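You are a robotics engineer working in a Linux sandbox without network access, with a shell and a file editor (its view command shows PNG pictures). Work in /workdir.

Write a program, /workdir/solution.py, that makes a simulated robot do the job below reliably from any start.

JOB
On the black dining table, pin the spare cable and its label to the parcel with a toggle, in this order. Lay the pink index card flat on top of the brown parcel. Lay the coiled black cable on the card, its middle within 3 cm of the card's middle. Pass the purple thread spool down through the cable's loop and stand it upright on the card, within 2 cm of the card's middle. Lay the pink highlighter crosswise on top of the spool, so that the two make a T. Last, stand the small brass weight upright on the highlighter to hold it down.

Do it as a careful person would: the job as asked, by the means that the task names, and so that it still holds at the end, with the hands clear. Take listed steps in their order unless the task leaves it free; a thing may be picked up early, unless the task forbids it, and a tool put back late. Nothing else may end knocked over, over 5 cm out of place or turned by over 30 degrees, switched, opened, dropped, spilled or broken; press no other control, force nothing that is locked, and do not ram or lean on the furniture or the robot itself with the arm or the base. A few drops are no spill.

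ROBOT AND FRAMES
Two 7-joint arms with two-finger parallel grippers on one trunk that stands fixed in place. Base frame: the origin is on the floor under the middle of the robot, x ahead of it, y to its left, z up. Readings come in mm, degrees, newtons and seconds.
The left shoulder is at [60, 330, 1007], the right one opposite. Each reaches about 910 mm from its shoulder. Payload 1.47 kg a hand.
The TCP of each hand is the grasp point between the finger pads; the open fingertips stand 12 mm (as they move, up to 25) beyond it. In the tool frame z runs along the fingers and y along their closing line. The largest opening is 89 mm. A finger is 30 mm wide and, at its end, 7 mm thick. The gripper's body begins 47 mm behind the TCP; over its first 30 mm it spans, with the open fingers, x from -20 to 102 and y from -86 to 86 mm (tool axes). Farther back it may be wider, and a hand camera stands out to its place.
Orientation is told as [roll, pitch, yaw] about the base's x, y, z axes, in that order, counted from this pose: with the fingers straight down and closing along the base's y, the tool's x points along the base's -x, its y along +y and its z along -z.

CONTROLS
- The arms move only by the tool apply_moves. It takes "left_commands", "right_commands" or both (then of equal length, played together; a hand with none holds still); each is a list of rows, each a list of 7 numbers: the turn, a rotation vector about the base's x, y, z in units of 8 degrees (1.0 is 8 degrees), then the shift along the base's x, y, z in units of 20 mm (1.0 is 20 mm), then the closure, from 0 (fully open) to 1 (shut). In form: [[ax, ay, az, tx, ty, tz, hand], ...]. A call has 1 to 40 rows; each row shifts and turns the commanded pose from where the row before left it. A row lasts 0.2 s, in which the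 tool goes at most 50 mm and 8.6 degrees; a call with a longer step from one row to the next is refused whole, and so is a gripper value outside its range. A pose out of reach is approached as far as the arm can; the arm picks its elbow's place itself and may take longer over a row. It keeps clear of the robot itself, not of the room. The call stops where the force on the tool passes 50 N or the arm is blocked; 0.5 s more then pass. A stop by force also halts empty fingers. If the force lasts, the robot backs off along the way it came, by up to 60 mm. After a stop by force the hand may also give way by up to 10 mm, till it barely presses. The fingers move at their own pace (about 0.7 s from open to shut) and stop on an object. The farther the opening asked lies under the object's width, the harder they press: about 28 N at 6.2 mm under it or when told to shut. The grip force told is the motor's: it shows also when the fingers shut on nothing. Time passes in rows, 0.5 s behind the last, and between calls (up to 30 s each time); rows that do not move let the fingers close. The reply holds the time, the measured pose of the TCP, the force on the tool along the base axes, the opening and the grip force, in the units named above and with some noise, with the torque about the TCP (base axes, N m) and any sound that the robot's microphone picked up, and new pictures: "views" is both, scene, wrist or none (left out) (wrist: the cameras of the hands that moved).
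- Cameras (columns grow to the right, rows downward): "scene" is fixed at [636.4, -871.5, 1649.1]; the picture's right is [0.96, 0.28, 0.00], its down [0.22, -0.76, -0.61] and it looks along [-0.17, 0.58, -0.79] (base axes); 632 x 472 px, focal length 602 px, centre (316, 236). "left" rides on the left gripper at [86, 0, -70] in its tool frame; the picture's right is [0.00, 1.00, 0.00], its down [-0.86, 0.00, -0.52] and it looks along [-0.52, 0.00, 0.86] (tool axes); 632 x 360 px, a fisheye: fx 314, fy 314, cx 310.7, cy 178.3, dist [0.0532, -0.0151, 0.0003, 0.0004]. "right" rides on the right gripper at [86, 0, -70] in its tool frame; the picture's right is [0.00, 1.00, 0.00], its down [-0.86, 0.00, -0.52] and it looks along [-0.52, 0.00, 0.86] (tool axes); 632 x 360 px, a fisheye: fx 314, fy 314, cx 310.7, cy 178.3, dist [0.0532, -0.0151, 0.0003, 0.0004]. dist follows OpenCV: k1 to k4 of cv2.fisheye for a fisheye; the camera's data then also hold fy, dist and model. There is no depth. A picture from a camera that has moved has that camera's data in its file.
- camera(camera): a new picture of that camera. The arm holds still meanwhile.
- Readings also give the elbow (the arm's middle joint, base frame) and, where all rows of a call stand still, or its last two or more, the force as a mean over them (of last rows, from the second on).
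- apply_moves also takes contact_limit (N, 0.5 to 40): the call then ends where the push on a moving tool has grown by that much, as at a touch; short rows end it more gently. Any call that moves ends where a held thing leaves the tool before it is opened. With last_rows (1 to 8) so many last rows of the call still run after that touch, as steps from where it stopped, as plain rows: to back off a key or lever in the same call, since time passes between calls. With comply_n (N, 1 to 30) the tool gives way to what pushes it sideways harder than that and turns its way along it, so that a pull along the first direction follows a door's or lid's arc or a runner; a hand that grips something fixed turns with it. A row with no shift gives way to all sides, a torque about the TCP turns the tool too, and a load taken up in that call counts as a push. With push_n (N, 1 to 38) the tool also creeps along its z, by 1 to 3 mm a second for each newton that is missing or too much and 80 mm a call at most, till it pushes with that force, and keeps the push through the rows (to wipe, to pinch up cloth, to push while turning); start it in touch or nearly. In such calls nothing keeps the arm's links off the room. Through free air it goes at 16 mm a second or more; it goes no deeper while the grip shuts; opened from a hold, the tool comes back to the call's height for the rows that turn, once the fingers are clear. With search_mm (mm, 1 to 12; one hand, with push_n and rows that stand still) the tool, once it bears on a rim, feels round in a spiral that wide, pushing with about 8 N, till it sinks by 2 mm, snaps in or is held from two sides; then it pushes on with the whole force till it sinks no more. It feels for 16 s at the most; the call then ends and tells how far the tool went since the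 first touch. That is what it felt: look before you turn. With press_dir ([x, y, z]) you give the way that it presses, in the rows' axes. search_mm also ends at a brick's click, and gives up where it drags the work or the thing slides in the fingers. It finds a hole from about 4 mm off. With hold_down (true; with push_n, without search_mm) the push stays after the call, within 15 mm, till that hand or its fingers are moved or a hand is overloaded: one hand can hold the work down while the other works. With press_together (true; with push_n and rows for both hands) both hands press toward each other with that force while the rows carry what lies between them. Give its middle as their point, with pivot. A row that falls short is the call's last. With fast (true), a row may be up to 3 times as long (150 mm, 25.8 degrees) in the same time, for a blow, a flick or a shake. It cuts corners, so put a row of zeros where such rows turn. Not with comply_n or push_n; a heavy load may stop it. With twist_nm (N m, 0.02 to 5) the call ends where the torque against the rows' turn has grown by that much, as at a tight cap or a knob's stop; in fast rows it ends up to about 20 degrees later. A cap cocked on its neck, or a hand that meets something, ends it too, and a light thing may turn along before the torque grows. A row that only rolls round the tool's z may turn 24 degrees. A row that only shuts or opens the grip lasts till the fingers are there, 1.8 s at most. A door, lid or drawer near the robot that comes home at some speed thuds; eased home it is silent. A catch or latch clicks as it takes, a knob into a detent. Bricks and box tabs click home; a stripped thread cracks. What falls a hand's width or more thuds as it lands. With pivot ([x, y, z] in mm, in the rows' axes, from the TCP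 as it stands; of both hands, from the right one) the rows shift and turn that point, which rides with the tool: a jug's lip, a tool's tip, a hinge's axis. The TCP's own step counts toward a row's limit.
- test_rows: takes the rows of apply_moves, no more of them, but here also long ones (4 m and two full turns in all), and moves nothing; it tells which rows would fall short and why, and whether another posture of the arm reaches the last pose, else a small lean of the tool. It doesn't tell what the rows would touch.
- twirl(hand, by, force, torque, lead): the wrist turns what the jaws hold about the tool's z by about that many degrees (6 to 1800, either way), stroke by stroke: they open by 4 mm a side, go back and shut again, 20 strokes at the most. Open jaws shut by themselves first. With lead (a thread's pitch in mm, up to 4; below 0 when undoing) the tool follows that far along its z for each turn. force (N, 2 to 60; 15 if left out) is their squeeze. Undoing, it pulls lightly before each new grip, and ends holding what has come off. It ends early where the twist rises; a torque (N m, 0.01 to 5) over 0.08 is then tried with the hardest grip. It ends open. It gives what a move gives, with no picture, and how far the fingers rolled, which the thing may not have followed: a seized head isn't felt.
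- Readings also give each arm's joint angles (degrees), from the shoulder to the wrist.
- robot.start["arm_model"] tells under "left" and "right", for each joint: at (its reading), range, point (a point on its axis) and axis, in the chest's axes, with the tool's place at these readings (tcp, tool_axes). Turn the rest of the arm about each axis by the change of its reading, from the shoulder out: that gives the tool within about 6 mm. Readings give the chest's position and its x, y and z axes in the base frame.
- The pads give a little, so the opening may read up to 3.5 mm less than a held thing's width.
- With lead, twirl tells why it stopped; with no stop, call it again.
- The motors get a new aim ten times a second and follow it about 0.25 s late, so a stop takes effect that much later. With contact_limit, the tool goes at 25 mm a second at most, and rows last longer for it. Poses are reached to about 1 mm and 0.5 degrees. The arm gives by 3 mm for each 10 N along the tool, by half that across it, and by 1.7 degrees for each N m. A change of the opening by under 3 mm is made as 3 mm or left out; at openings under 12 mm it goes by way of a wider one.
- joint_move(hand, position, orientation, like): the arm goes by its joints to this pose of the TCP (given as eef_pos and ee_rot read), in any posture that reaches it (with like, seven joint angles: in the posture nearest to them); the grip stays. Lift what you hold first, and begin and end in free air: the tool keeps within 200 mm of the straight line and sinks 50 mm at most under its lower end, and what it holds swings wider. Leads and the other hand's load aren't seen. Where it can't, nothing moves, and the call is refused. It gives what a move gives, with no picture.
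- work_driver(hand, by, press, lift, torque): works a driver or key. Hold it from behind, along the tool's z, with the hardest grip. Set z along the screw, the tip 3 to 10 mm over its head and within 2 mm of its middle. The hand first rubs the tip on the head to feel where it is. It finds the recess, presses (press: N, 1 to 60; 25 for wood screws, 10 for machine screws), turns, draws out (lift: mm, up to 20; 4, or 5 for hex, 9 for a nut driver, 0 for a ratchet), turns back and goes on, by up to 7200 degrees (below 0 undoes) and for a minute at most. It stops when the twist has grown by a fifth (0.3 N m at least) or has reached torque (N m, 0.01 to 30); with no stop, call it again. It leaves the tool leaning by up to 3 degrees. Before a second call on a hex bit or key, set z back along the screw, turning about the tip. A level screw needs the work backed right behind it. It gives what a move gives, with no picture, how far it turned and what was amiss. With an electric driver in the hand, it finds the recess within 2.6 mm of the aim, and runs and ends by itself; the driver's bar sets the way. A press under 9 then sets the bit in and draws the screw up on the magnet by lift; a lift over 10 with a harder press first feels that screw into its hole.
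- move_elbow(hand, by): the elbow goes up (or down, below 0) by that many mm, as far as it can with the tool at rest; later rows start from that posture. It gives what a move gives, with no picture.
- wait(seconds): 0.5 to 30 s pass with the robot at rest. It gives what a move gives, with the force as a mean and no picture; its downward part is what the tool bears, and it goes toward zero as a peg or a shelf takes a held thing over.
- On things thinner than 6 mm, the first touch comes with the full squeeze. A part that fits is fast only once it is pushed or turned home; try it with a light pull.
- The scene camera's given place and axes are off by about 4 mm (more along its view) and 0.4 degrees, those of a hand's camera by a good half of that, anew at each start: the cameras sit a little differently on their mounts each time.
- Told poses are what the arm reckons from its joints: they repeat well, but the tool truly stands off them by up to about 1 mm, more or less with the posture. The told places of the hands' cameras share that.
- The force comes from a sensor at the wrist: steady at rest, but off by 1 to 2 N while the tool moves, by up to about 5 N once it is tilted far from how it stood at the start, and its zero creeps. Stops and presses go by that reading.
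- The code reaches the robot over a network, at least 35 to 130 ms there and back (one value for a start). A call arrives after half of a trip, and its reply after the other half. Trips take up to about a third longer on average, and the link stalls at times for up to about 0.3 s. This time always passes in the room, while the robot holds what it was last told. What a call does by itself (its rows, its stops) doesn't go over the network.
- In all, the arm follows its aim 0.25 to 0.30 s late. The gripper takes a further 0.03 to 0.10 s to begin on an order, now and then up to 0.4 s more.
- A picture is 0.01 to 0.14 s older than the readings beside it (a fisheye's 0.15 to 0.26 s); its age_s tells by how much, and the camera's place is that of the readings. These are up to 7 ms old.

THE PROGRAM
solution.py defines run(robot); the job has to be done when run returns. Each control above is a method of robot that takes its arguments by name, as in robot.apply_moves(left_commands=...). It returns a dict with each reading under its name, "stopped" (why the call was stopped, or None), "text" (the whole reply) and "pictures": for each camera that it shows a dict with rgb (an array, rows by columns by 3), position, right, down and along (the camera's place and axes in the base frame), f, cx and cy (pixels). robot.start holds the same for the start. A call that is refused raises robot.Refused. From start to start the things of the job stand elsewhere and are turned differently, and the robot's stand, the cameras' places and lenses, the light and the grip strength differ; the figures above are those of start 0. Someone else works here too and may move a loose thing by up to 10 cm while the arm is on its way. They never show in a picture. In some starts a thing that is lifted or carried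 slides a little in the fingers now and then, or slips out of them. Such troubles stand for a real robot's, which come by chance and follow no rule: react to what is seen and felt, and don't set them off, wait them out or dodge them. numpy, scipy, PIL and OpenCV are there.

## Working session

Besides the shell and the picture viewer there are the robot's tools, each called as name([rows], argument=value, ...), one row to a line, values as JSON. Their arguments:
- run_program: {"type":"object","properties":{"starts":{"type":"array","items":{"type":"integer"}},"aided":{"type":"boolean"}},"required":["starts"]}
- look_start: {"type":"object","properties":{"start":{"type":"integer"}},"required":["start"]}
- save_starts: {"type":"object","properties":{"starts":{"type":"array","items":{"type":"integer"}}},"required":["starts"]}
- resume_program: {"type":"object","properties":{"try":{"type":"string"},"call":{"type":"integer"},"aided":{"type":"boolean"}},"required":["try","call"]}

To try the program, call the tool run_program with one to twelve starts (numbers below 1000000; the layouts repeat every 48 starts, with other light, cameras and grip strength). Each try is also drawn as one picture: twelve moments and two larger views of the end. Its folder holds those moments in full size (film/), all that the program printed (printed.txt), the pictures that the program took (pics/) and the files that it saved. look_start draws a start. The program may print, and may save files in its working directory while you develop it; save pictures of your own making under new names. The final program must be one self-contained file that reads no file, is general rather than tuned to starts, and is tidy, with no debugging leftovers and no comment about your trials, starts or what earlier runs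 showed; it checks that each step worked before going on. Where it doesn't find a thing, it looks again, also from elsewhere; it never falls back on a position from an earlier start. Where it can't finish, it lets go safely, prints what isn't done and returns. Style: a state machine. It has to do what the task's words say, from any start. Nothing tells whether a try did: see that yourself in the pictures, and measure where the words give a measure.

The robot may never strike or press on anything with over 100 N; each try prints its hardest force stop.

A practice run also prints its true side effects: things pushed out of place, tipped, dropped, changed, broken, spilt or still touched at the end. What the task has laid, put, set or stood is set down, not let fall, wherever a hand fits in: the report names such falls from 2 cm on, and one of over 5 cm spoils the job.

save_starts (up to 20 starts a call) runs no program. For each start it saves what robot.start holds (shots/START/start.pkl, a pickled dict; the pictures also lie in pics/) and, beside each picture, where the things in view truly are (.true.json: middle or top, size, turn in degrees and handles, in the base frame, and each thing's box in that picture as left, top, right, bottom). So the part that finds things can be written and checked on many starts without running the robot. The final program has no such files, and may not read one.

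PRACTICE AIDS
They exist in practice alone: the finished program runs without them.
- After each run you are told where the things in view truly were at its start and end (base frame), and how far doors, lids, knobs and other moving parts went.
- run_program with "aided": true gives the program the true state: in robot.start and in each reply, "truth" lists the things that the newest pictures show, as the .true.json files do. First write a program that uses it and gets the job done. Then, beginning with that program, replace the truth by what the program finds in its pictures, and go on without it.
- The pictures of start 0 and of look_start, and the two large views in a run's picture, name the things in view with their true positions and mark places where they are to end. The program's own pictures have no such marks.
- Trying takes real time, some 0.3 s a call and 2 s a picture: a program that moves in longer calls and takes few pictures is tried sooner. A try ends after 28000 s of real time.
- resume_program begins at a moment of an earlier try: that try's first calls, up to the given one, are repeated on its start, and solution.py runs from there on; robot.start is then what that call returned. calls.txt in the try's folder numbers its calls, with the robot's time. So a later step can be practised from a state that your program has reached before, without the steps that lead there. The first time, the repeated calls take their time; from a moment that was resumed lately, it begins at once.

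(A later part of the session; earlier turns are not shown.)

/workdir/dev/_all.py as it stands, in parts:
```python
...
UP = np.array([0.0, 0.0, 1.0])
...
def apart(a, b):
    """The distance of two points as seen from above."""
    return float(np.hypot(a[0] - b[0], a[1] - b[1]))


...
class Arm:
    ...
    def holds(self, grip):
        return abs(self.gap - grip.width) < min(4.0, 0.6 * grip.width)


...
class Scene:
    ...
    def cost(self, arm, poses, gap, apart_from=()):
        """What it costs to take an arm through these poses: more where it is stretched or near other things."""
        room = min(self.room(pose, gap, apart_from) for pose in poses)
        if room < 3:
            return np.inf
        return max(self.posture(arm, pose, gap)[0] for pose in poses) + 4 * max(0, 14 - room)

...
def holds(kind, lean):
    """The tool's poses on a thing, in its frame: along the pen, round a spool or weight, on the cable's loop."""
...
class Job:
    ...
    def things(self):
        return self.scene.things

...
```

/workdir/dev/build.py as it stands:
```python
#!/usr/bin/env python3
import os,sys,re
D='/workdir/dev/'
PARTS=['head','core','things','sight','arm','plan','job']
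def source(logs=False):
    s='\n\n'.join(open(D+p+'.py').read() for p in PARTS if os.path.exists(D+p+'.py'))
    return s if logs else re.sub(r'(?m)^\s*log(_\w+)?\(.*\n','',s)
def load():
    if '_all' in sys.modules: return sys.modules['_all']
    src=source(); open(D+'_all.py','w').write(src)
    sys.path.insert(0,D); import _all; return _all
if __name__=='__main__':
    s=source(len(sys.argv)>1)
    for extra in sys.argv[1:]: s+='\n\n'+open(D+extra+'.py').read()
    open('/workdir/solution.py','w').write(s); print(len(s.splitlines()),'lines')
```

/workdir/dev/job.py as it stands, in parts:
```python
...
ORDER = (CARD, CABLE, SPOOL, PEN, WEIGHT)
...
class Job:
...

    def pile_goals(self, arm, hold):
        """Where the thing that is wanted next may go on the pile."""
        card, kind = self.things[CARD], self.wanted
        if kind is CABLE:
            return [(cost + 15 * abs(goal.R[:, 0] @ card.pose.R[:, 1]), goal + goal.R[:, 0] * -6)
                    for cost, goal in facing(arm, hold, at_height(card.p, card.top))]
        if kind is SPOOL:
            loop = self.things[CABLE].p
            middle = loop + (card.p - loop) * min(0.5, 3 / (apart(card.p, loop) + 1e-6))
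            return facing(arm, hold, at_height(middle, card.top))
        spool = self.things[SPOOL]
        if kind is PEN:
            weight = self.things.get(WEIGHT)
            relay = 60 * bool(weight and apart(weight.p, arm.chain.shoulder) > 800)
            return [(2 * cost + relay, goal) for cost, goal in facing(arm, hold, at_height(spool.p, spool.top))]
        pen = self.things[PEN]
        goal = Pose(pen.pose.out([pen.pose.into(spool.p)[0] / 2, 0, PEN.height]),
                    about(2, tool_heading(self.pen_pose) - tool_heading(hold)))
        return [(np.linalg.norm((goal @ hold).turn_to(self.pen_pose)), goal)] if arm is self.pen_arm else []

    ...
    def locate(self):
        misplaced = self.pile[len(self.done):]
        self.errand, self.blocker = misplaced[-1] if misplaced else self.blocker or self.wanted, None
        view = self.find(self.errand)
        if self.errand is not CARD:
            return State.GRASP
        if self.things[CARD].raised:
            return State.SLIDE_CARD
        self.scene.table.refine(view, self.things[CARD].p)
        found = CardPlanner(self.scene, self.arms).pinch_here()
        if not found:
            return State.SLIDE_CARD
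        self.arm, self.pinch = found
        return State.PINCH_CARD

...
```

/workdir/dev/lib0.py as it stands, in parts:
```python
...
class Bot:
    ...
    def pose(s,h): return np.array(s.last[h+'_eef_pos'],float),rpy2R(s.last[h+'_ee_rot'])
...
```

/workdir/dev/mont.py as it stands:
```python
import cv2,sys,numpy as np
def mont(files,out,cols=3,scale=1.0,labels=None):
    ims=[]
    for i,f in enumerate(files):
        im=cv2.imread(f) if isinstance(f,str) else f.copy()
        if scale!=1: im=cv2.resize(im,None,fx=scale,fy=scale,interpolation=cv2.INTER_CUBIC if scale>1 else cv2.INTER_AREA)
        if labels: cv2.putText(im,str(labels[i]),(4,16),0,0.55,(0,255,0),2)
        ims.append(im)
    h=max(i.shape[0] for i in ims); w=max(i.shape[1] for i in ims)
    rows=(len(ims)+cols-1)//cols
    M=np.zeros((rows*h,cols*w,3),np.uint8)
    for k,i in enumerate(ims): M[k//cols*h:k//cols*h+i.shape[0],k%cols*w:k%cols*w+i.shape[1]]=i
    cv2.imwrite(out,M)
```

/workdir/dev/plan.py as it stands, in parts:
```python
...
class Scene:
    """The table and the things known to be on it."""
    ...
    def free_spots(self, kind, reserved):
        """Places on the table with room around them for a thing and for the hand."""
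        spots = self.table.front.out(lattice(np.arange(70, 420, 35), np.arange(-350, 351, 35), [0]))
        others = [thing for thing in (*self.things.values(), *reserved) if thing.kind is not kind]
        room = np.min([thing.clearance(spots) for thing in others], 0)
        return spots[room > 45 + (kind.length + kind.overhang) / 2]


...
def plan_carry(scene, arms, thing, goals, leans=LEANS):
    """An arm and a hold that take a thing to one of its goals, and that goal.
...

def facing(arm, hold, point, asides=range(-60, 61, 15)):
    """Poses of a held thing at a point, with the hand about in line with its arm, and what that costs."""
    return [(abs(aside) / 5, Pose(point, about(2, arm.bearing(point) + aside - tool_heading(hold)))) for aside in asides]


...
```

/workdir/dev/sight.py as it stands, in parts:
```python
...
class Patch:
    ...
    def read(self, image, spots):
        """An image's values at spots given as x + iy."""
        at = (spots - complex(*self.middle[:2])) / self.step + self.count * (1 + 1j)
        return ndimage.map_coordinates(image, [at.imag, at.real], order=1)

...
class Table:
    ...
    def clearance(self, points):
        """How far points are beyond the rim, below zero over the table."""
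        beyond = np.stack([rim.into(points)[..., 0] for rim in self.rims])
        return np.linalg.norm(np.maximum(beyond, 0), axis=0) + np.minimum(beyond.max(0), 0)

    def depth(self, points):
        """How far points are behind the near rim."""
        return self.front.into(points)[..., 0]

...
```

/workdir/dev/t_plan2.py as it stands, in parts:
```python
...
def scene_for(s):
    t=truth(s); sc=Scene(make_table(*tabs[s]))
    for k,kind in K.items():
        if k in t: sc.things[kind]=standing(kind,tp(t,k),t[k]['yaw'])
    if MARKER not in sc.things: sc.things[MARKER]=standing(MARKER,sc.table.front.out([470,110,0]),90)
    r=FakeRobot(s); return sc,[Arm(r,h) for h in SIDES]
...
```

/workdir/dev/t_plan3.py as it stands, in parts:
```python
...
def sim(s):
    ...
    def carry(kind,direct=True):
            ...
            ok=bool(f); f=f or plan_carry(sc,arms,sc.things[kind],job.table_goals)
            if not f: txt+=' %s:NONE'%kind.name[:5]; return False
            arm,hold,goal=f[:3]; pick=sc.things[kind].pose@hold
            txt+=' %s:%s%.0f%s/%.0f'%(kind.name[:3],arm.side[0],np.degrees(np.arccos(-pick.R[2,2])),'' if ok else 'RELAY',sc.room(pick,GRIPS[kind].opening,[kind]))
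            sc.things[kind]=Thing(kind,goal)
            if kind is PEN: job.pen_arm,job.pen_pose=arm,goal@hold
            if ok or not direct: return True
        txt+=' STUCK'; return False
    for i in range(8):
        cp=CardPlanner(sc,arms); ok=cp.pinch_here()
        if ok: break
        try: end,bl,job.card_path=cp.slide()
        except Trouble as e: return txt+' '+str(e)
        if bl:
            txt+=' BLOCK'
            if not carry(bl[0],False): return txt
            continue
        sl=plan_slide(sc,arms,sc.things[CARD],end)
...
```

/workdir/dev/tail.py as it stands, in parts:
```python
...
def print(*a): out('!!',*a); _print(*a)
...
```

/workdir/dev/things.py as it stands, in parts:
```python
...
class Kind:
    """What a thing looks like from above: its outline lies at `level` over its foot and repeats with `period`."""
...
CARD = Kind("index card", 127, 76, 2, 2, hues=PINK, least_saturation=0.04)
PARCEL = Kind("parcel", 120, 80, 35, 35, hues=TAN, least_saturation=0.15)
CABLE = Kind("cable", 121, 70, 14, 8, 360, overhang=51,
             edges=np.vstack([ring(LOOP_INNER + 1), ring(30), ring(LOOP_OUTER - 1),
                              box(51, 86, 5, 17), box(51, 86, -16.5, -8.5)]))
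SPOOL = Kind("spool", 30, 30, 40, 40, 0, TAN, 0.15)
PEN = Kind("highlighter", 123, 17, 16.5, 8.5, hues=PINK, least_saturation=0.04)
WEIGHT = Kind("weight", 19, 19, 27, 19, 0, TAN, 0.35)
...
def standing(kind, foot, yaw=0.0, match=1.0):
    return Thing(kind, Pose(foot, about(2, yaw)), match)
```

```bash
cd /workdir/dev; cat > t_w.py <<'EOF'
from t_plan3 import *
for s in (13,31,33,34,41,47,5,28,23):
    sc,arms=scene_for(s); k=SPOOL if s==23 else WEIGHT; w=sc.things[k]
    for o in (CARD,CABLE,SPOOL,PEN):
        if o is not k: sc.things.pop(o)
    print(s,np.round(w.p),'depth %.0f'%sc.table.depth(w.p),'dist',[round(apart(w.p,a.chain.shoulder)) for a in arms],{o.name[:5]:round(float(t.clearance(w.p))) for o,t in sc.things.items() if o is not k},'parcel',np.round(sc.things[PARCEL].p))
    for a in arms:
        print('   ',a.side,[(l,round(min(min(sc.cost(a,[w.pose@h,w.pose@h+UP*50],40,[k]) for h in holds(k,l)),9999))) for l in (20,31,42,52,60,66)])
EOF
python3 t_w.py
```

```text
13 [863. -61. 740.] depth 474 dist [893, 847] {'parce': 92, 'green': 50} parcel [ 739. -106.  740.]
    left [(20, 9999), (31, 9999), (42, 9999), (52, 9999), (60, 9999), (66, 9999)]
    right [(20, 9999), (31, 9999), (42, 54), (52, 72), (60, 9999), (66, 9999)]
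31 [811.  61. 740.] depth 426 dist [798, 847] {'parce': 35, 'green': 33} parcel [751. 150. 740.]
    left [(20, 94), (31, 68), (42, 75), (52, 115), (60, 115), (66, 119)]
    right [(20, 9999), (31, 9999), (42, 94), (52, 79), (60, 79), (66, 88)]
33 [ 832. -118.  740.] depth 441 dist [893, 801] {'parce': 55, 'green': 141} parcel [ 736. -136.  740.]
    left [(20, 9999), (31, 9999), (42, 9999), (52, 9999), (60, 9999), (66, 9999)]
    right [(20, 66), (31, 27), (42, 40), (52, 9999), (60, 9999), (66, 9999)]
34 [ 862. -187.  740.] depth 419 dist [954, 815] {'parce': 40, 'green': 228} parcel [ 850. -107.  740.]
    left [(20, 9999), (31, 9999), (42, 9999), (52, 9999), (60, 9999), (66, 9999)]
    right [(20, 9999), (31, 68), (42, 63), (52, 71), (60, 77), (66, 83)]
41 [860. -31. 740.] depth 423 dist [878, 854] {'parce': 93, 'green': 77} parcel [719. -39. 740.]
    left [(20, 9999), (31, 9999), (42, 9999), (52, 9999), (60, 9999), (66, 9999)]
    right [(20, 9999), (31, 9999), (42, 61), (52, 78), (60, 9999), (66, 9999)]
47 [847.  27. 740.] depth 363 dist [843, 864] {'parce': 53, 'green': 96} parcel [843. 145. 740.]
    left [(20, 9999), (31, 9999), (42, 9999), (52, 72), (60, 71), (66, 76)]
    right [(20, 9999), (31, 9999), (42, 9999), (52, 58), (60, 59), (66, 77)]
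5 [829. -71. 740.] depth 390 dist [867, 811] {'parce': 66, 'green': 89} parcel [802.  64. 740.]
    left [(20, 9999), (31, 9999), (42, 9999), (52, 102), (60, 118), (66, 9999)]
    right [(20, 9999), (31, 37), (42, 26), (52, 28), (60, 30), (66, 43)]
28 [778.  16. 740.] depth 391 dist [783, 797] {'parce': 53, 'green': 69} parcel [819. -73. 740.]
    left [(20, 43), (31, 24), (42, 24), (52, 25), (60, 27), (66, 41)]
    right [(20, 72), (31, 46), (42, 39), (52, 44), (60, 51), (66, 56)]
23 [796.  36. 740.] depth 361 dist [793, 822] {'parce': 46, 'weigh': 339, 'green': 109} parcel [791. 144. 740.]
    left [(20, 58), (31, 35), (42, 38), (52, 47), (60, 52), (66, 59)]
    right [(20, 9999), (31, 44), (42, 27), (52, 29), (60, 31), (66, 36)]
```

```bash
cd /workdir; python3 - <<'EOF'
s=open('dev/plan.py').read()
s=s.replace('''def facing(arm, hold, point''','''def future_pile(scene, kind):
    """The room that the pile takes up by the time that this kind of thing is fetched."""
    height = {CABLE: 37, SPOOL: 51, PEN: 77}.get(kind, 94)
    return standing(Kind("pile", 156, 156, height, 0, 0), scene.things[PARCEL].p)


def hemmed_in(scene, arms, kind):
    """Whether the hands can get at a thing now, but could not once the pile has grown beside it."""
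    thing, pile, later = scene.things[kind], future_pile(scene, kind), Scene(scene.table)
    later.things = {**scene.things, pile.kind: pile}
    now, then = (plan_carry(state, arms, thing, lambda arm, hold: [(0, thing.pose)]) for state in (scene, later))
    return bool(now and not then)


def facing(arm, hold, point''')
s=s.replace("for thing in (*self.things.values(), *reserved) if","for thing in (*self.things.values(), future_pile(self, kind), *reserved) if")
open('dev/plan.py','w').write(s)
s=open('dev/job.py').read()
s=s.replace('''        misplaced = self.pile[len(self.done):]
        self.errand, self.blocker = misplaced[-1] if misplaced else self.blocker or self.wanted, None
''','''        self.errand, self.blocker = self.next_errand(), None
''')
s=s.replace('''    def pile_goals(self''','''    def next_errand(self):
        """The thing to handle next: one that lies wrongly on the pile, one that has to be moved first, or the wanted one."""
        if self.pile != self.done:
            return self.pile[-1]
        early = (kind for kind in ORDER[1:]
                 if not self.done and kind in self.things and hemmed_in(self.scene, self.arms, kind))
        return self.blocker or next(early, self.wanted)

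    def pile_goals(self''')
open('dev/job.py','w').write(s)
s=open('dev/t_plan3.py').read()
s=s.replace("    for i in range(8):\n","    for i in range(12):\n        e=job.next_errand()\n        if e is not CARD:\n            txt+=' EARLY'\n            if not carry(e,False): return txt\n            continue\n")
open('dev/t_plan3.py','w').write(s)
EOF
cd dev; python3 -c "import build; build.load()"; export OMP_NUM_THREADS=1; (python3 t_plan3.py $(seq 0 23) > /tmp/a.txt 2>&1 &) ; sleep 2; python3 t_plan3.py $(seq 24 47) > /tmp/b.txt 2>&1; sleep 20; cat /tmp/a.txt /tmp/b.txt | grep -E "EARLY|NONE|RELAY|STUCK|Error"; cd ..; python3 dev/build.py tail
```

```text
5 6s  >107/0r |r s0 t0 p45| cab:l31/12 spo:l31/219 hig:l31/117 wei:r42RELAY/17 wei:l31/191
9 6s  EARLY wei:r42RELAY/14 >197/0r |r s0 t180 p45| cab:l31/128 spo:r31/25 hig:l31/137 wei:l31/61
11 6s  EARLY wei:l42RELAY/13 >210/0r |r s2 t180 p45| cab:l31/76 spo:l31/41 hig:r31/146 wei:r31/73
12 6s  >122/0r |r s2 t180 p45| cab:l31RELAY/157 cab:r42/42 spo:r42/71 hig:r31/inf wei:r31/162
13 7s  EARLY wei:r42RELAY/18 >97/-15r |r s0 t270 p45| cab:l31/153 spo:r31/36 hig:r31/98 wei:r31/189
18 5s  >70/-15r |r s2 t180 p45| cab:l42/93 spo:l42/32 hig:l42/180 wei:r42RELAY/43 wei:l42/178
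23 10s  EARLY spo:l31RELAY/13 >54/0r >191/0r |r s2 t90 p45| cab:l31/64 spo:l31/37 hig:l31/147 wei:l31/inf
28 6s  EARLY wei:l31RELAY/20 >166/0r |r s1 t90 p45| cab:l52/126 spo:r31/33 hig:r31/46 wei:r31/inf
31 7s  EARLY wei:l31RELAY/4 >123/0r |r s1 t0 p36| cab:l31/73 spo:l31/39 hig:r42/51 wei:r42/224
33 7s  EARLY wei:r31RELAY/21 >19/45r |r s3 t0 p45| cab:l42/129 spo:r31/44 hig:l42/185 wei:l42/182
34 6s  EARLY wei:r31RELAY/7 >120/0r |r s2 t0 p45| cab:l42RELAY/87 cab:r42/101 spo:r42/47 hig:r42/16 wei:r42/228
39 5s  >28/-15r |r s2 t270 p45| cab:l31/96 spo:r31/57 hig:l31/221 wei:r31RELAY/46 wei:l31/125
40 6s  >140/-30r |r s0 t0 p45| cab:r31/83 spo:r31/65 hig:l31/158 wei:r42RELAY/27 wei:l31/77
41 6s  EARLY wei:r42RELAY/23 >26/0r |r s1 t0 p45| cab:l31/138 spo:r31/106 hig:l31/31 wei:l31/97
47 6s  >51/-30r |l s3 t180 p45| cab:l52/24 spo:r31RELAY/210 spo:l31/147 hig:l31/139 wei:l52/9
1512 lines
```

run_program(starts=[5,0,13,31], aided=true)

```text
start 5: the program ran to its end; ended at 374 s after 284 calls; force stops 0; side effects: none; picture: runs/017_start5/film.png
truly, at the start (base frame, mm): index card middle [567.0, -380.0, 741.0], turned 68.0 degrees; small parcel middle [802.0, 64.0, 757.0], turned 62.0 degrees; coiled cable middle [632.0, -50.0, 747.0], turned -90.0 degrees; thread spool middle [520.0, -246.0, 760.0], turned -131.0 degrees; highlighter middle [595.0, 77.0, 748.0], turned -38.0 degrees; brass weight middle [829.0, -71.0, 753.0], turned 33.0 degrees
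truly, at the end (base frame, mm): index card middle [805.0, 69.0, 776.0], turned 63.0 degrees; small parcel middle [802.0, 64.0, 757.0], turned 62.0 degrees; coiled cable middle [807.0, 54.0, 784.0], turned -79.0 degrees; thread spool middle [808.0, 70.0, 797.0], turned -103.0 degrees; highlighter middle [807.0, 70.0, 825.0], turned -19.0 degrees; brass weight middle [807.0, 70.0, 846.0], turned 73.0 degrees
truly, parts that move: reading lamp switch slides from 0 (shut) to 4 (open) mm: -0 at the start, -0 to -0 on the way, -0 at the end
All five things are in place.

start 0: the program ran to its end; ended at 511 s after 405 calls; force stops 0; side effects: weight tipped; weight is still touched; picture: runs/017_start0/film.png
truly, at the start (base frame, mm): index card middle [679.0, -446.0, 741.0], turned 168.0 degrees; small parcel middle [782.0, -39.0, 757.0], turned -29.0 degrees; coiled cable middle [655.0, 211.0, 747.0], turned -90.0 degrees; thread spool middle [685.0, -155.0, 760.0], turned -113.0 degrees; highlighter middle [568.0, -199.0, 748.0], turned -155.0 degrees; brass weight middle [680.0, -383.0, 753.0], turned 156.0 degrees
truly, at the end (base frame, mm): index card middle [785.0, -49.0, 776.0], turned 150.0 degrees; small parcel middle [782.0, -39.0, 757.0], turned -29.0 degrees; coiled cable middle [779.0, -62.0, 784.0], turned -111.0 degrees; thread spool middle [785.0, -47.0, 797.0], turned -107.0 degrees; highlighter middle [782.0, -44.0, 825.0], turned -159.0 degrees; brass weight middle [328.0, -449.0, 1035.0], turned 144.0 degrees
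truly, parts that move: reading lamp switch slides from 0 (shut) to 4 (open) mm: -0 at the start, -0 to -0 on the way, -0 at the end; reading lamp head turns from -50 (shut) to 0 (open) degrees: 0 at the start, 0 to 0 on the way, 0 at the end
weight: the right arm was stopped: stopped in row 3 (right hand): the held thing left the tool; the commanded pose is now the measured one
weight: the fingers did not shut on it
weight: the fingers did not shut on it
weight: the fingers did not shut on it
weight: the fingers did not shut on it
weight: the fingers did not shut on it
weight: the fingers did not shut on it
Not in place: weight

start 13: the program ran to its end; ended at 674 s after 532 calls; force stops 0; side effects: none; picture: runs/017_start13/film.png
truly, at the start (base frame, mm): index card middle [597.0, -455.0, 741.0], turned 90.0 degrees; small parcel middle [739.0, -106.0, 757.0], turned 112.0 degrees; coiled cable middle [573.0, 230.0, 747.0], turned -90.0 degrees; thread spool middle [411.0, 69.0, 760.0], turned 0.0 degrees; highlighter middle [530.0, -171.0, 748.0], turned 91.0 degrees; brass weight middle [863.0, -61.0, 753.0], turned 161.0 degrees
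truly, at the end (base frame, mm): index card middle [735.0, -108.0, 776.0], turned 22.0 degrees; small parcel middle [739.0, -106.0, 757.0], turned 112.0 degrees; coiled cable middle [725.0, -120.0, 784.0], turned -123.0 degrees; thread spool middle [735.0, -106.0, 797.0], turned -18.0 degrees; highlighter middle [732.0, -102.0, 825.0], turned 19.0 degrees; brass weight middle [730.0, -102.0, 846.0], turned 166.0 degrees
truly, parts that move: reading lamp switch slides from 0 (shut) to 4 (open) mm: -0 at the start, -0 to -0 on the way, -0 at the end; reading lamp head turns from -50 (shut) to 0 (open) degrees: 0 at the start, 0 to 0 on the way, 0 at the end
spool: it does not come to rest at the right height
spool: it does not come to rest at the right height
spool: it does not come to rest at the right height
spool: it does not come to rest at the right height
spool: the right arm was stopped: stopped in row 9 (right hand): the held thing left the tool; the commanded pose is now the measured one
All five things are in place.

start 31: the program ran to its end; ended at 403 s after 314 calls; force stops 0; side effects: none; picture: runs/017_start31/film.png
truly, at the start (base frame, mm): index card middle [543.0, -249.0, 741.0], turned -21.0 degrees; small parcel middle [751.0, 150.0, 757.0], turned -91.0 degrees; coiled cable middle [585.0, 218.0, 747.0], turned -90.0 degrees; thread spool middle [432.0, -15.0, 760.0], turned -126.0 degrees; highlighter middle [488.0, 108.0, 748.0], turned 54.0 degrees; brass weight middle [811.0, 61.0, 753.0], turned 50.0 degrees
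truly, at the end (base frame, mm): index card middle [753.0, 154.0, 776.0], turned -96.0 degrees; small parcel middle [751.0, 150.0, 757.0], turned -91.0 degrees; coiled cable middle [749.0, 135.0, 784.0], turned -90.0 degrees; thread spool middle [752.0, 153.0, 797.0], turned -95.0 degrees; highlighter middle [749.0, 154.0, 825.0], turned 34.0 degrees; brass weight middle [751.0, 157.0, 846.0], turned 47.0 degrees
truly, parts that move: reading lamp switch slides from 0 (shut) to 4 (open) mm: -0 at the start, -0 to -0 on the way, -0 at the end
weight: the left arm was stopped: stopped in row 10 (left hand): the held thing left the tool; the commanded pose is now the measured one
index card: it found no way there; nothing moved
All five things are in place.
```

```bash
cd /workdir; for s in 0 13 31; do echo "== $s"; grep -n -B8 -A14 "left the tool" runs/017_start$s/log.txt | grep -v " pic " | cut -c1-170 | head -40; done
```

```text
== 0
142-    seen weight r14 m0.81 [ 683. -383.  740.] 0 err [ 2.9 -0.1] 0.0
143-GRASP weight  t=344 call 253
145-    seen weight r10 m0.81 [ 683. -383.  740.] 0 err [ 2.6 -0.4] 0.0
146-    gap 19.2 err [-0.   0.2  0. ] lean 31 heading 0 right to [785. -42. 834.]
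147-SET_DOWN weight  t=354 call 262
148-      T brass weight [650.0, -425.0, 750.0] yaw 133.0 tilt 90 [737.0, 762.0]
149:      stop: stopped in row 3 (right hand): the held thing left the tool; the commanded pose is now the measured one
150:!! weight: the right arm was stopped: stopped in row 3 (right hand): the held thing left the tool; the commanded pose is now the measured one
151-RECOVER weight  t=356 call 264
152-CHECK weight  t=360 call 267
154-    follow 0.66 [ 0.2 -0.2  0. ]
155-    seen highlighter r25 m0.58 [788. -41. 817.] 22 err [5.6 2.8] 0.9
156-    seen index card r14 m0.65 [787. -48. 775.] -29 err [2.1 1.5] 0.5
157-    seen cable r14 m0.43 [790. -44. 777.] -112 err [1.9 0.9] -0.7
158-    seen spool r14 m0.39 [787. -52. 777.] 6 err [ 1.9 -4.9] 0.0
159-    done 4 card-parcel 10 cable 14 spool 2 highl 6
160-LOCATE weight  t=363 call 271
162-    seen weight r14 m0.05 [ 678. -373.  740.] 0 err [28.3 52. ] 0.0
163-    seen weight r130 m0.49 [ 656. -422.  740.] 0 err [5.8 3.3] 0.0
== 13
177-    seen spool r14 m0.94 [448.  57. 740.] 1 err [ 4.  -2.7] 0.0
178-    seen weight r14 m0.80 [460.  -4. 740.] 25 err [ 4.6 -3.5] 0.0
179-GRASP spool  t=478 call 353
181-    seen spool r10 m0.90 [447.  56. 740.] 1 err [ 2.9 -3.8] 0.0
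182-      T thread spool [447.0, 57.0, 760.0] yaw 10.0 tilt 1 [740.0, 780.0]
183-    gap 28.4 err [0.1 0.9 0.7] lean 31 heading 46 right to [ 739. -109.  777.]
184-SET_DOWN spool  t=489 call 362
185:      stop: stopped in row 9 (right hand): the held thing left the tool; the commanded pose is now the measured one
186:!! spool: the right arm was stopped: stopped in row 9 (right hand): the held thing left the tool; the commanded pose is now the measured one
187-RECOVER spool  t=493 call 365
188-CHECK spool  t=497 call 368
190-    follow 0.60 [0.6 0.1 0. ]
191-    seen cable r25 m0.59 [ 737. -109.  777.] -121 err [-1.2 -3.6] 1.6
192-    seen index card r14 m0.60 [ 738. -112.  775.] 21 err [ 2.9 -4.2] -0.6
193-    done 2 card-parcel 4 cable 16
194-LOCATE spool  t=500 call 372
196-    seen spool r14 m0.01 [650. -47. 740.] -18 err [ 58.7 -22.5] 0.0
197-    seen spool r130 m0.85 [594. -29. 740.] 0 err [ 2.7 -3.6] 0.0
198-    seen weight r14 m0.35 [459.  -4. 740.] 25 err [ 3.7 -3.9] 0.0
199-GRASP spool  t=503 call 376
== 31
17-    seen weight r14 m0.81 [813.  60. 740.] 0 err [ 2.3 -0.8] 0.0
18-    seen parcel r14 m0.75 [755. 147. 740.] -91 err [ 3.5 -3.4] 0.0
19-    seen green marker r14 m0.82 [854.  92. 740.] -91 
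20-GRASP weight  t=58 call 32
22-    seen weight r10 m0.79 [814.  60. 740.] 0 err [ 3.  -1.3] 0.0
23-    gap 18.8 err [ 0.4 -0.1 -0.5] lean 42 heading -30 left to [528.  14. 740.]
24-SET_DOWN weight  t=71 call 42
25:      stop: stopped in row 10 (left hand): the held thing left the tool; the commanded pose is now the measured one
26:!! weight: the left arm was stopped: stopped in row 10 (left hand): the held thing left the tool; the commanded pose is now the measured one
27-RECOVER weight  t=74 call 45
28-CHECK weight  t=79 call 48
29-    done 0 card-parcel 450
30-LOCATE weight  t=79 call 48
32-    seen index card r14 m0.94 [ 544. -251.  740.] -21 err [ 1.3 -2.4] 0.1
33-SLIDE_CARD index card  t=83 call 52
35-    seen index card r10 m0.51 [ 545. -250.  740.] -20 err [ 2.1 -1.1] 0.8
36-    slide from [ 544. -251.  740.] -21 to [ 422. -270.  740.] -21 over -0.7 lean 8 h 9 right
37-      T index card [427.0, -267.0, 741.0] yaw -21.0 tilt 0 [740.0, 742.0]
38-LOCATE index card  t=110 call 67
40-    seen index card r14 m0.85 [ 429. -270.  740.] -22 err [ 2.8 -3. ] -0.8
```

```bash
cd /workdir; for s in 5 0 13 31; do echo "== $s"; grep -E "miss|lean -?[0-9.]+ m|camera error|in hand|follow|done|survey|over " runs/017_start$s/log.txt | cut -c1-150 | head -60; done
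```

```text
== 5
    survey parce 0.80/4 card 0.90/2 marke 0.77/? highl 0.78/4 cable 0.46/2 spool 0.79/1 weigh 0.50/1
    slide from [ 568. -379.  740.] 68 to [ 579. -489.  740.] 68 over -0.5 lean 8 h -11 right
    over None gap 2.3 turn 0 pitch 45
    done 1 card-parcel 6
    in hand 0.44 [0.16 2.19 0.  ] 2.2 gap 14.1
    follow 0.52 [2.3 1.1 0. ]
    over 0.23229754846931883 err [ 0.07 -0.1   0.23]
    follow 0.68 [0.2 1.  0. ]
    done 2 card-parcel 6 cable 15
    in hand 0.34 [-0.99  3.97  0.  ] 0.0 gap 29.6
    follow 0.48 [-0.7 -4.   0. ]
    over 0.3051574885685113 err [-0.13  0.12  0.31]
    follow 0.67 [-0.1  0.5  0. ]
    done 3 card-parcel 6 cable 15 spool 3
    in hand 0.33 [ 6.58 -0.65  0.  ] -0.5 gap 15.6
    follow 0.36 [ 0.7 -0.   0. ]
    over -0.48950878077903326 err [-0.43 -0.14 -0.49]
    camera error -3.47
    follow 0.53 [-0.8  0.7  0. ]
    done 4 card-parcel 6 cable 15 spool 3 highl 2
    in hand 0.57 [0.35 0.05 0.  ] 0.0 gap 19.4
    over 0.49925949368093825 err [0.24 0.95 0.5 ]
    in hand 0.53 [ 1.19 -0.38  0.  ] 0.0 gap 19.4
    follow 0.40 [ 0.8 -0.8  0. ]
    miss -0.60 over -0.4 hand vs pen pose 0.46 aim -0.19
    miss 0.35 over -0.2 hand vs pen pose -0.58 aim -0.45
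    miss -0.35 over -0.1 hand vs pen pose -0.26 aim -0.03
    miss -0.19 over 0.3 hand vs pen pose -0.20 aim 0.41
    lean 0.00 m 0.53 0.64 gap 23.2
    follow 0.51 [-0.5  0.8  0. ]
    done 5 card-parcel 6 cable 15 spool 3 highl 2 weigh 2
== 0
    survey parce 0.72/3 card 0.90/4 marke 0.77/? highl 0.84/3 cable 0.53/4 spool 0.80/3 weigh 0.65/3
    slide from [ 682. -447.  740.] -12 to [ 683. -491.  740.] -42 over -0.2 lean 8 h 2 right
    slide from [ 685. -483.  740.] -31 to [ 685. -491.  740.] -46 over -0.3 lean 8 h -7 right
    slide from [ 686. -486.  740.] -33 to [ 686. -491.  740.] -48 over -0.3 lean 8 h -7 right
    over 8.200342240057921 gap 2.3 turn 0 pitch 45
    done 1 card-parcel 10
    in hand 0.46 [ 2.16 -0.8   0.  ] 3.9 gap 13.5
    follow 0.48 [ 0.1 -1.8  0. ]
    over 3.163670132018524 err [ 0.06 -0.6   3.16]
    follow 0.69 [-0.1 -0.5  0. ]
    done 2 card-parcel 10 cable 14
    in hand 0.34 [ 0.31 -0.16  0.  ] 0.0 gap 29.9
    follow 0.55 [-0.1  2.   0. ]
    over 0.19945065222748326 err [-0.11 -0.08  0.2 ]
    follow 0.77 [-0.2  0.6  0. ]
    done 3 card-parcel 10 cable 14 spool 2
    in hand 0.29 [-1.14 -4.25  0.  ] 4.1 gap 15.6
    follow 0.40 [-1.7  3.3  0. ]
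    over 1.9876576715165584 err [0.18 0.09 1.99]
    camera error 0.43
    follow 0.64 [ 1.6 -2.9  0. ]
    done 4 card-parcel 10 cable 14 spool 2 highl 6
    follow 0.66 [ 0.2 -0.2  0. ]
    done 4 card-parcel 10 cable 14 spool 2 highl 6
    follow 0.65 [-0.2 -0.2  0. ]
    done 4 card-parcel 10 cable 14 spool 2 highl 6
    follow 0.65 [-0.1  0.   0. ]
    done 4 card-parcel 10 cable 14 spool 2 highl 6
    follow 0.64 [-0.2 -0.   0. ]
    done 4 card-parcel 10 cable 14 spool 2 highl 6
    follow 0.65 [ 0.1 -0.1  0. ]
    done 4 card-parcel 10 cable 14 spool 2 highl 6
    follow 0.65 [-0.2  0.1  0. ]
    done 4 card-parcel 10 cable 14 spool 2 highl 6
== 13
    survey parce 0.72/4 card 0.81/3 marke 0.77/? highl 0.84/4 cable 0.53/1 spool 0.75/3 weigh 0.56/1
    in hand 0.66 [-0.02  2.3   0.  ] 0.0 gap 19.1
    over 0.004924993498548247 err [-0.73  0.44  0.  ]
    slide from [ 673. -424.  740.] -90 to [ 615. -486.  740.] -120 over -0.3 lean 8 h 3 right
    slide from [ 625. -466.  740.] 69 to [ 565. -487.  740.] 69 over -0.1 lean 8 h -15 right
    over None gap 2.3 turn 90 pitch 45
    done 1 card-parcel 4
    in hand 0.52 [ 2.59 -0.59  0.  ] 3.4 gap 13.9
    follow 0.48 [ 0.7 -4.5  0. ]
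    over 0.32153747654865583 err [0.33 0.38 0.32]
    follow 0.62 [-0.7 -0.   0. ]
    done 2 card-parcel 4 cable 14
    in hand 0.33 [12.    6.65  0.  ] 0.0 gap 28.4
    follow 0.40 [-1.3  4.   0. ]
    over 13.868047276323637 err [-0.32 -0.29 13.87]
    in hand 0.31 [-9.62  1.87  0.  ] 0.0 gap 28.4
    over 6.286876651767216 err [ 0.1  -0.41  6.29]
    in hand 0.34 [13.66  3.35  0.  ] 0.0 gap 28.4
    follow 0.40 [ 1.9 -5.1  0. ]
    over 14.247666477234247 err [ 0.06 -0.22 14.25]
    in hand 0.30 [-11.24  -2.46   0.  ] 0.0 gap 28.4
    over 4.245486219321606 err [0.33 0.07 4.25]
    in hand 0.36 [11.86  4.07  0.  ] 0.0 gap 28.4
    follow 0.39 [ 0.2 -1.4  0. ]
    over 16.638905856120573 err [ 0.58 -0.   16.64]
    in hand 0.32 [-10.71  -6.19   0.  ] 0.0 gap 28.4
    over 5.14817818260758 err [-0.13  0.38  5.15]
    in hand 0.40 [11.74  0.48  0.  ] 0.0 gap 28.4
    follow 0.39 [ 0.2 -0.5  0. ]
    over 14.159728685097775 err [-0.07 -0.54 14.16]
    in hand 0.20 [-8.45 -3.67  0.  ] 0.0 gap 28.4
    over -0.14027131490229294 err [-0.25  0.04 -0.14]
    follow 0.60 [0.6 0.1 0. ]
    done 2 card-parcel 4 cable 16
    in hand 0.34 [ 0.19 -4.75  0.  ] 0.0 gap 28.4
    follow 0.39 [-2.   4.1  0. ]
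    over 3.4071041275622065 err [ 0.19 -0.28  3.41]
    follow 0.60 [0.4 0.2 0. ]
    done 3 card-parcel 4 cable 16 spool 2
    in hand 0.31 [ 5.26 -5.68  0.  ] 0.7 gap 15.5
    follow 0.25 [-2.   4.9  0. ]
    over -0.22752181594307785 err [ 0.1   0.   -0.23]
    camera error -1.70
    follow 0.46 [ 1.8 -4.1  0. ]
    done 4 card-parcel 4 cable 16 spool 2 highl 7
    in hand 0.49 [ 1.18 -0.4   0.  ] 0.0 gap 19.1
    follow 0.25 [-0.5 -0.4  0. ]
    miss 1.06 over -1.3 hand vs pen pose -0.54 aim -0.42
    miss -0.97 over 0.1 hand vs pen pose 0.73 aim 0.20
    miss 1.15 over 0.1 hand vs pen pose -1.33 aim -1.08
    miss -0.02 over 0.0 hand vs pen pose -0.47 aim -0.30
    lean 1.09 m 0.50 0.62 gap 23.1
    miss 0.71 over -0.4 hand vs pen pose -0.88 aim -0.39
    miss 0.24 over 0.2 hand vs pen pose -0.22 aim -0.05
    miss -1.26 over 0.0 hand vs pen pose 0.70 aim 0.68
    miss 0.31 over 0.1 hand vs pen pose -0.47 aim 0.09
    miss -0.24 over -0.2 hand vs pen pose -0.09 aim 0.07
    lean 0.55 m 0.53 0.66 gap 23.1
    follow 0.46 [0.4 0.5 0. ]
    done 5 card-parcel 4 cable 16 spool 2 highl 7 weigh 8
== 31
    survey parce 0.86/3 card 0.86/2 marke 0.75/? highl 0.83/3 cable 0.56/3 spool 0.79/3 weigh 0.57/3
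    done 0 card-parcel 450
    slide from [ 544. -251.  740.] -21 to [ 422. -270.  740.] -21 over -0.7 lean 8 h 9 right
    slide from [ 429. -270.  740.] -22 to [ 419. -270.  740.] -22 over -0.4 lean 8 h 9 right
    over -3.626185987890267 gap 2.4 turn 0 pitch 36
    done 1 card-parcel 4
    in hand 0.40 [1.05 3.59 0.  ] 5.2 gap 11.2
    follow 0.53 [ 0.8 -1.4  0. ]
    over 0.8136608687054832 err [-1.06 -0.78  0.81]
    follow 0.73 [-0.7 -0.1  0. ]
    done 2 card-parcel 4 cable 19
    in hand 0.30 [0.04 1.75 0.  ] 0.0 gap 29.6
    follow 0.53 [ 0.4 -2.6  0. ]
    over 0.19743956750630787 err [ 0.01 -0.37  0.2 ]
    follow 0.74 [-0.5  0.2  0. ]
    done 3 card-parcel 4 cable 19 spool 2
    in hand 0.30 [ 2.07 -4.53  0.  ] 4.4 gap 16.0
    follow 0.29 [-2.   6.7  0. ]
    over -0.6217834956992192 err [ 0.49 -0.44 -0.62]
    camera error 1.33
    follow 0.52 [ 1.3 -1.8  0. ]
    done 4 card-parcel 4 cable 19 spool 2 highl 4
    in hand 0.53 [-0.12  0.7   0.  ] 0.0 gap 19.2
    follow 0.20 [-3.6 -0.6  0. ]
    miss -0.30 over 0.9 hand vs pen pose 0.05 aim 0.24
    miss 0.59 over -0.1 hand vs pen pose -0.64 aim -0.39
    miss -0.23 over 0.1 hand vs pen pose 0.08 aim 0.13
    lean 1.04 m 0.51 0.69 gap 23.2
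    miss -0.34 over 0.0 hand vs pen pose -0.34 aim -0.19
    miss -0.38 over 0.0 hand vs pen pose -0.40 aim 0.27
    miss 0.16 over -0.1 hand vs pen pose -1.14 aim -0.36
    lean 0.76 m 0.53 0.69 gap 23.2
    follow 0.50 [-0.3  0.4  0. ]
    done 5 card-parcel 4 cable 19 spool 1 highl 4 weigh 4
```

```bash
cd /workdir; grep -v " pic " runs/017_start13/log.txt | sed -n '78,112p' | cut -c1-150; echo; sed -n '163,185p' runs/017_start0/log.txt | cut -c1-150; echo; grep -n "brass weight" runs/017_start31/log.txt | head; grep -n -B3 -A3 "no way" runs/017_start31/log.txt | cut -c1-200; grep " pic " runs/017_start13/log.txt | sed -n '28,40p' | tr '\n' ' '; ls runs/017_start13/pics/*.png | sed 's/.*\///' | sed -n '30,45p' | tr '\n' ' '
```

```text
    in hand 0.33 [12.    6.65  0.  ] 0.0 gap 28.4
    follow 0.40 [-1.3  4.   0. ]
    over 13.868047276323637 err [-0.32 -0.29 13.87]
!! spool: it does not come to rest at the right height
RECOVER spool  t=304 call 210
SET_DOWN spool  t=308 call 212
    in hand 0.31 [-9.62  1.87  0.  ] 0.0 gap 28.4
    over 6.286876651767216 err [ 0.1  -0.41  6.29]
LOCATE spool  t=329 call 227
    seen spool r14 m0.93 [456. -72. 740.] -12 err [0.4 1.2] 0.0
    seen highlighter r14 m0.88 [ 532. -176.  740.] -89 err [ 1.9 -4.5] -0.0
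    seen weight r14 m0.85 [456.   0. 740.] 25 err [1.3 0.4] 0.0
GRASP spool  t=332 call 231
    seen spool r10 m0.88 [455. -73. 740.] -12 err [-0.7  0.2] 0.0
    gap 28.4 err [-0.3 -1.  -0.1] lean 31 heading 33 right to [ 736. -102.  777.]
SET_DOWN spool  t=342 call 240
    in hand 0.34 [13.66  3.35  0.  ] 0.0 gap 28.4
    follow 0.40 [ 1.9 -5.1  0. ]
    over 14.247666477234247 err [ 0.06 -0.22 14.25]
!! spool: it does not come to rest at the right height
RECOVER spool  t=355 call 251
SET_DOWN spool  t=358 call 253
    in hand 0.30 [-11.24  -2.46   0.  ] 0.0 gap 28.4
    over 4.245486219321606 err [0.33 0.07 4.25]
LOCATE spool  t=377 call 268
    seen spool r14 m0.93 [458. -71. 740.] -12 err [ 0.8 -0.3] 0.0
    seen highlighter r14 m0.87 [ 532. -176.  740.] -89 err [ 2.2 -5. ] -0.0
    seen weight r14 m0.88 [456.  -0. 740.] 25 err [ 1.4 -0.3] 0.0
GRASP spool  t=380 call 272
    seen spool r10 m0.89 [457. -72. 740.] -12 err [ 0.1 -1.3] 0.0
    gap 28.4 err [ 0.3 -0.1  0.1] lean 31 heading 33 right to [ 738. -108.  777.]
SET_DOWN spool  t=391 call 281
    in hand 0.36 [11.86  4.07  0.  ] 0.0 gap 28.4
    follow 0.39 [ 0.2 -1.4  0. ]
    over 16.638905856120573 err [ 0.58 -0.   16.64]

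    seen weight r130 m0.49 [ 656. -422.  740.] 0 err [5.8 3.3] 0.0
      pic 279 right
    seen weight r14 m0.05 [ 677. -370.  740.] 0 err [27.3 55.2] 0.0
    seen weight r130 m0.59 [ 655. -420.  740.] 0 err [5.2 4.7] 0.0
GRASP weight  t=370 call 279
      pic 285 right
    seen weight r10 m0.55 [ 657. -424.  740.] 0 err [6.6 1.2] 0.0
    gap 23.1 err [ 0.4 -0.3  0.5] lean 31 heading -15 right to [787. -42. 834.]
!! weight: the fingers did not shut on it
RECOVER weight  t=380 call 288
CHECK weight  t=385 call 291
      pic 296 right
    follow 0.65 [-0.2 -0.2  0. ]
    seen highlighter r25 m0.65 [783. -43. 817.] 22 err [1.3 1. ] 0.8
    seen index card r14 m0.65 [787. -48. 775.] -29 err [2.1 1.2] 0.5
    seen cable r14 m0.40 [791. -47. 777.] -113 err [ 2.9 -1.9] -2.3
    seen spool r14 m0.38 [787. -52. 777.] 6 err [ 1.7 -5.2] 0.0
    done 4 card-parcel 10 cable 14 spool 2 highl 6
LOCATE weight  t=390 call 296
      pic 300 right
    seen weight r14 m0.55 [ 656. -423.  740.] 0 err [6.9 3. ] 0.0
    seen weight r130 m0.57 [ 656. -423.  740.] 0 err [6.9 2.9] 0.0
GRASP weight  t=395 call 300

54-    gap 2.4 None
55-LAY_CARD index card  t=152 call 101
56-      test: right hand would fall short: row 4, 5, 6, 7, 8, 9, 10 (row 4: the arm is stretched; short by 71.0 mm and 9.0 degrees; another posture of the arm reaches the last pose)
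57:!! index card: it found no way there; nothing moved
58-RECOVER index card  t=154 call 104
59-LAY_CARD index card  t=157 call 106
60-      test: right hand would fall short: row 5, 6, 7, 8, 9, 10, 11 (row 5: the arm is stretched; short by 71.0 mm and 9.0 degrees; another posture of the arm reaches the last pose)
      pic 218 right       pic 231 right       pic 236 right       pic 246 right       pic 259 right       pic 272 right       pic 277 right       pic 287 right       pic 299 right       pic 312 right       pic 317 right       pic 326 right       pic 339 right 238_right.png 252_right.png 266_right.png 271_right.png 282_right.png 296_right.png 310_right.png 315_right.png 325_right.png 338_right.png 352_right.png 357_right.png 367_right.png 380_right.png 395_right.png 400_right.png 
```

```bash
cd /workdir; python3 - <<'EOF'
import sys; sys.path.insert(0,'dev')
from mont import *
a='runs/017_start13/pics/'; b='runs/017_start0/pics/'
import glob
f0=sorted(glob.glob(b+'*_right.png')); print([x.split('/')[-1][:3] for x in f0])
fs=[a+'%d_right.png'%n for n in (238,252,266,271,282,296)]+f0[-18:-15]
mont(fs,'view/a.png',3,1,[x.split('/')[1][4:]+' '+x.split('/')[-1][:3] for x in fs])
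EOF
grep -v " pic " runs/017_start13/log.txt | sed -n '68,78p' | cut -c1-150; sed -n '56,72p' runs/017_start31/log.txt | cut -c1-220;  sed -n '44,54p' runs/017_start31/log.txt | cut -c1-220
```

```text
['000', '010', '024', '027', '035', '040', '048', '062', '070', '085', '093', '106', '114', '126', '142', '158', '172', '177', '222', '232', '247', '252', '258', '268', '277', '284', '289', '295', '308', '312', '316', '322', '334', '338', '345', '356', '360', '365', '371', '382', '387', '393', '404', '409', '415', '427', '432', '436', '442']
    seen index card r14 m0.62 [ 736. -109.  775.] 21 err [ 1.3 -1.5] 0.4
    done 2 card-parcel 4 cable 14
LOCATE cable  t=270 call 184
    seen spool r14 m0.94 [412.  68. 740.] 0 err [ 1.5 -1. ] 0.0
    seen weight r14 m0.74 [456.  -0. 740.] 25 err [ 0.9 -0. ] 0.0
GRASP spool  t=275 call 188
    seen spool r10 m0.90 [409.  70. 740.] 0 err [-1.5  1.4] 0.0
      T thread spool [409.0, 71.0, 760.0] yaw 3.0 tilt 0 [740.0, 780.0]
    gap 29.0 err [-0.4  0.1  0.8] lean 31 heading 45 right to [ 738. -107.  777.]
SET_DOWN spool  t=292 call 199
    in hand 0.33 [12.    6.65  0.  ] 0.0 gap 28.4
      test: right hand would fall short: row 4, 5, 6, 7, 8, 9, 10 (row 4: the arm is stretched; short by 71.0 mm and 9.0 degrees; another posture of the arm reaches the last pose)
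!! index card: it found no way there; nothing moved
RECOVER index card  t=154 call 104
LAY_CARD index card  t=157 call 106
      test: right hand would fall short: row 5, 6, 7, 8, 9, 10, 11 (row 5: the arm is stretched; short by 71.0 mm and 9.0 degrees; another posture of the arm reaches the last pose)
      swing to [82.9, 34.2, -46.0, 101.9, -47.3, 21.7, 1.6]
      T index card [638.0, 62.0, 922.0] yaw -91.0 tilt 35 [899.0, 945.0]
      pic 113 right
    seen parcel r12 m0.49 [749. 151. 740.] -91 err [-1.6  1.5] 0.5
    over -3.626185987890267 gap 2.4 turn 0 pitch 36
      T index card [743.0, 156.0, 790.0] yaw -91.0 tilt 24 [773.0, 807.0]
      T index card [753.0, 154.0, 776.0] yaw -96.0 tilt 0 [775.0, 777.0]
CHECK index card  t=187 call 126
      pic 131 right
    seen index card r25 m0.82 [755. 155. 775.] -97 err [2.3 1.2] -1.3
    done 1 card-parcel 4
LOCATE index card  t=191 call 131
    slide from [ 429. -270.  740.] -22 to [ 419. -270.  740.] -22 over -0.4 lean 8 h 9 right
      T index card [419.0, -267.0, 741.0] yaw -21.0 tilt 0 [740.0, 742.0]
LOCATE index card  t=132 call 85
      pic 90 right
    seen index card r14 m0.85 [ 421. -270.  740.] -22 err [ 2.9 -2.6] -0.9
PINCH_CARD index card  t=137 call 90
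    right Pinch(side=1, offset=43.5, roll=-90, skew=0)
      swing to [-21.1, 2.7, -31.8, 152.4, 62.0, 103.6, 111.3]
      pic 97 right
    seen index card r10 m0.83 [ 414. -267.  740.] -21 err [-3.8 -0.3] -0.0
    gap 2.4 None
```

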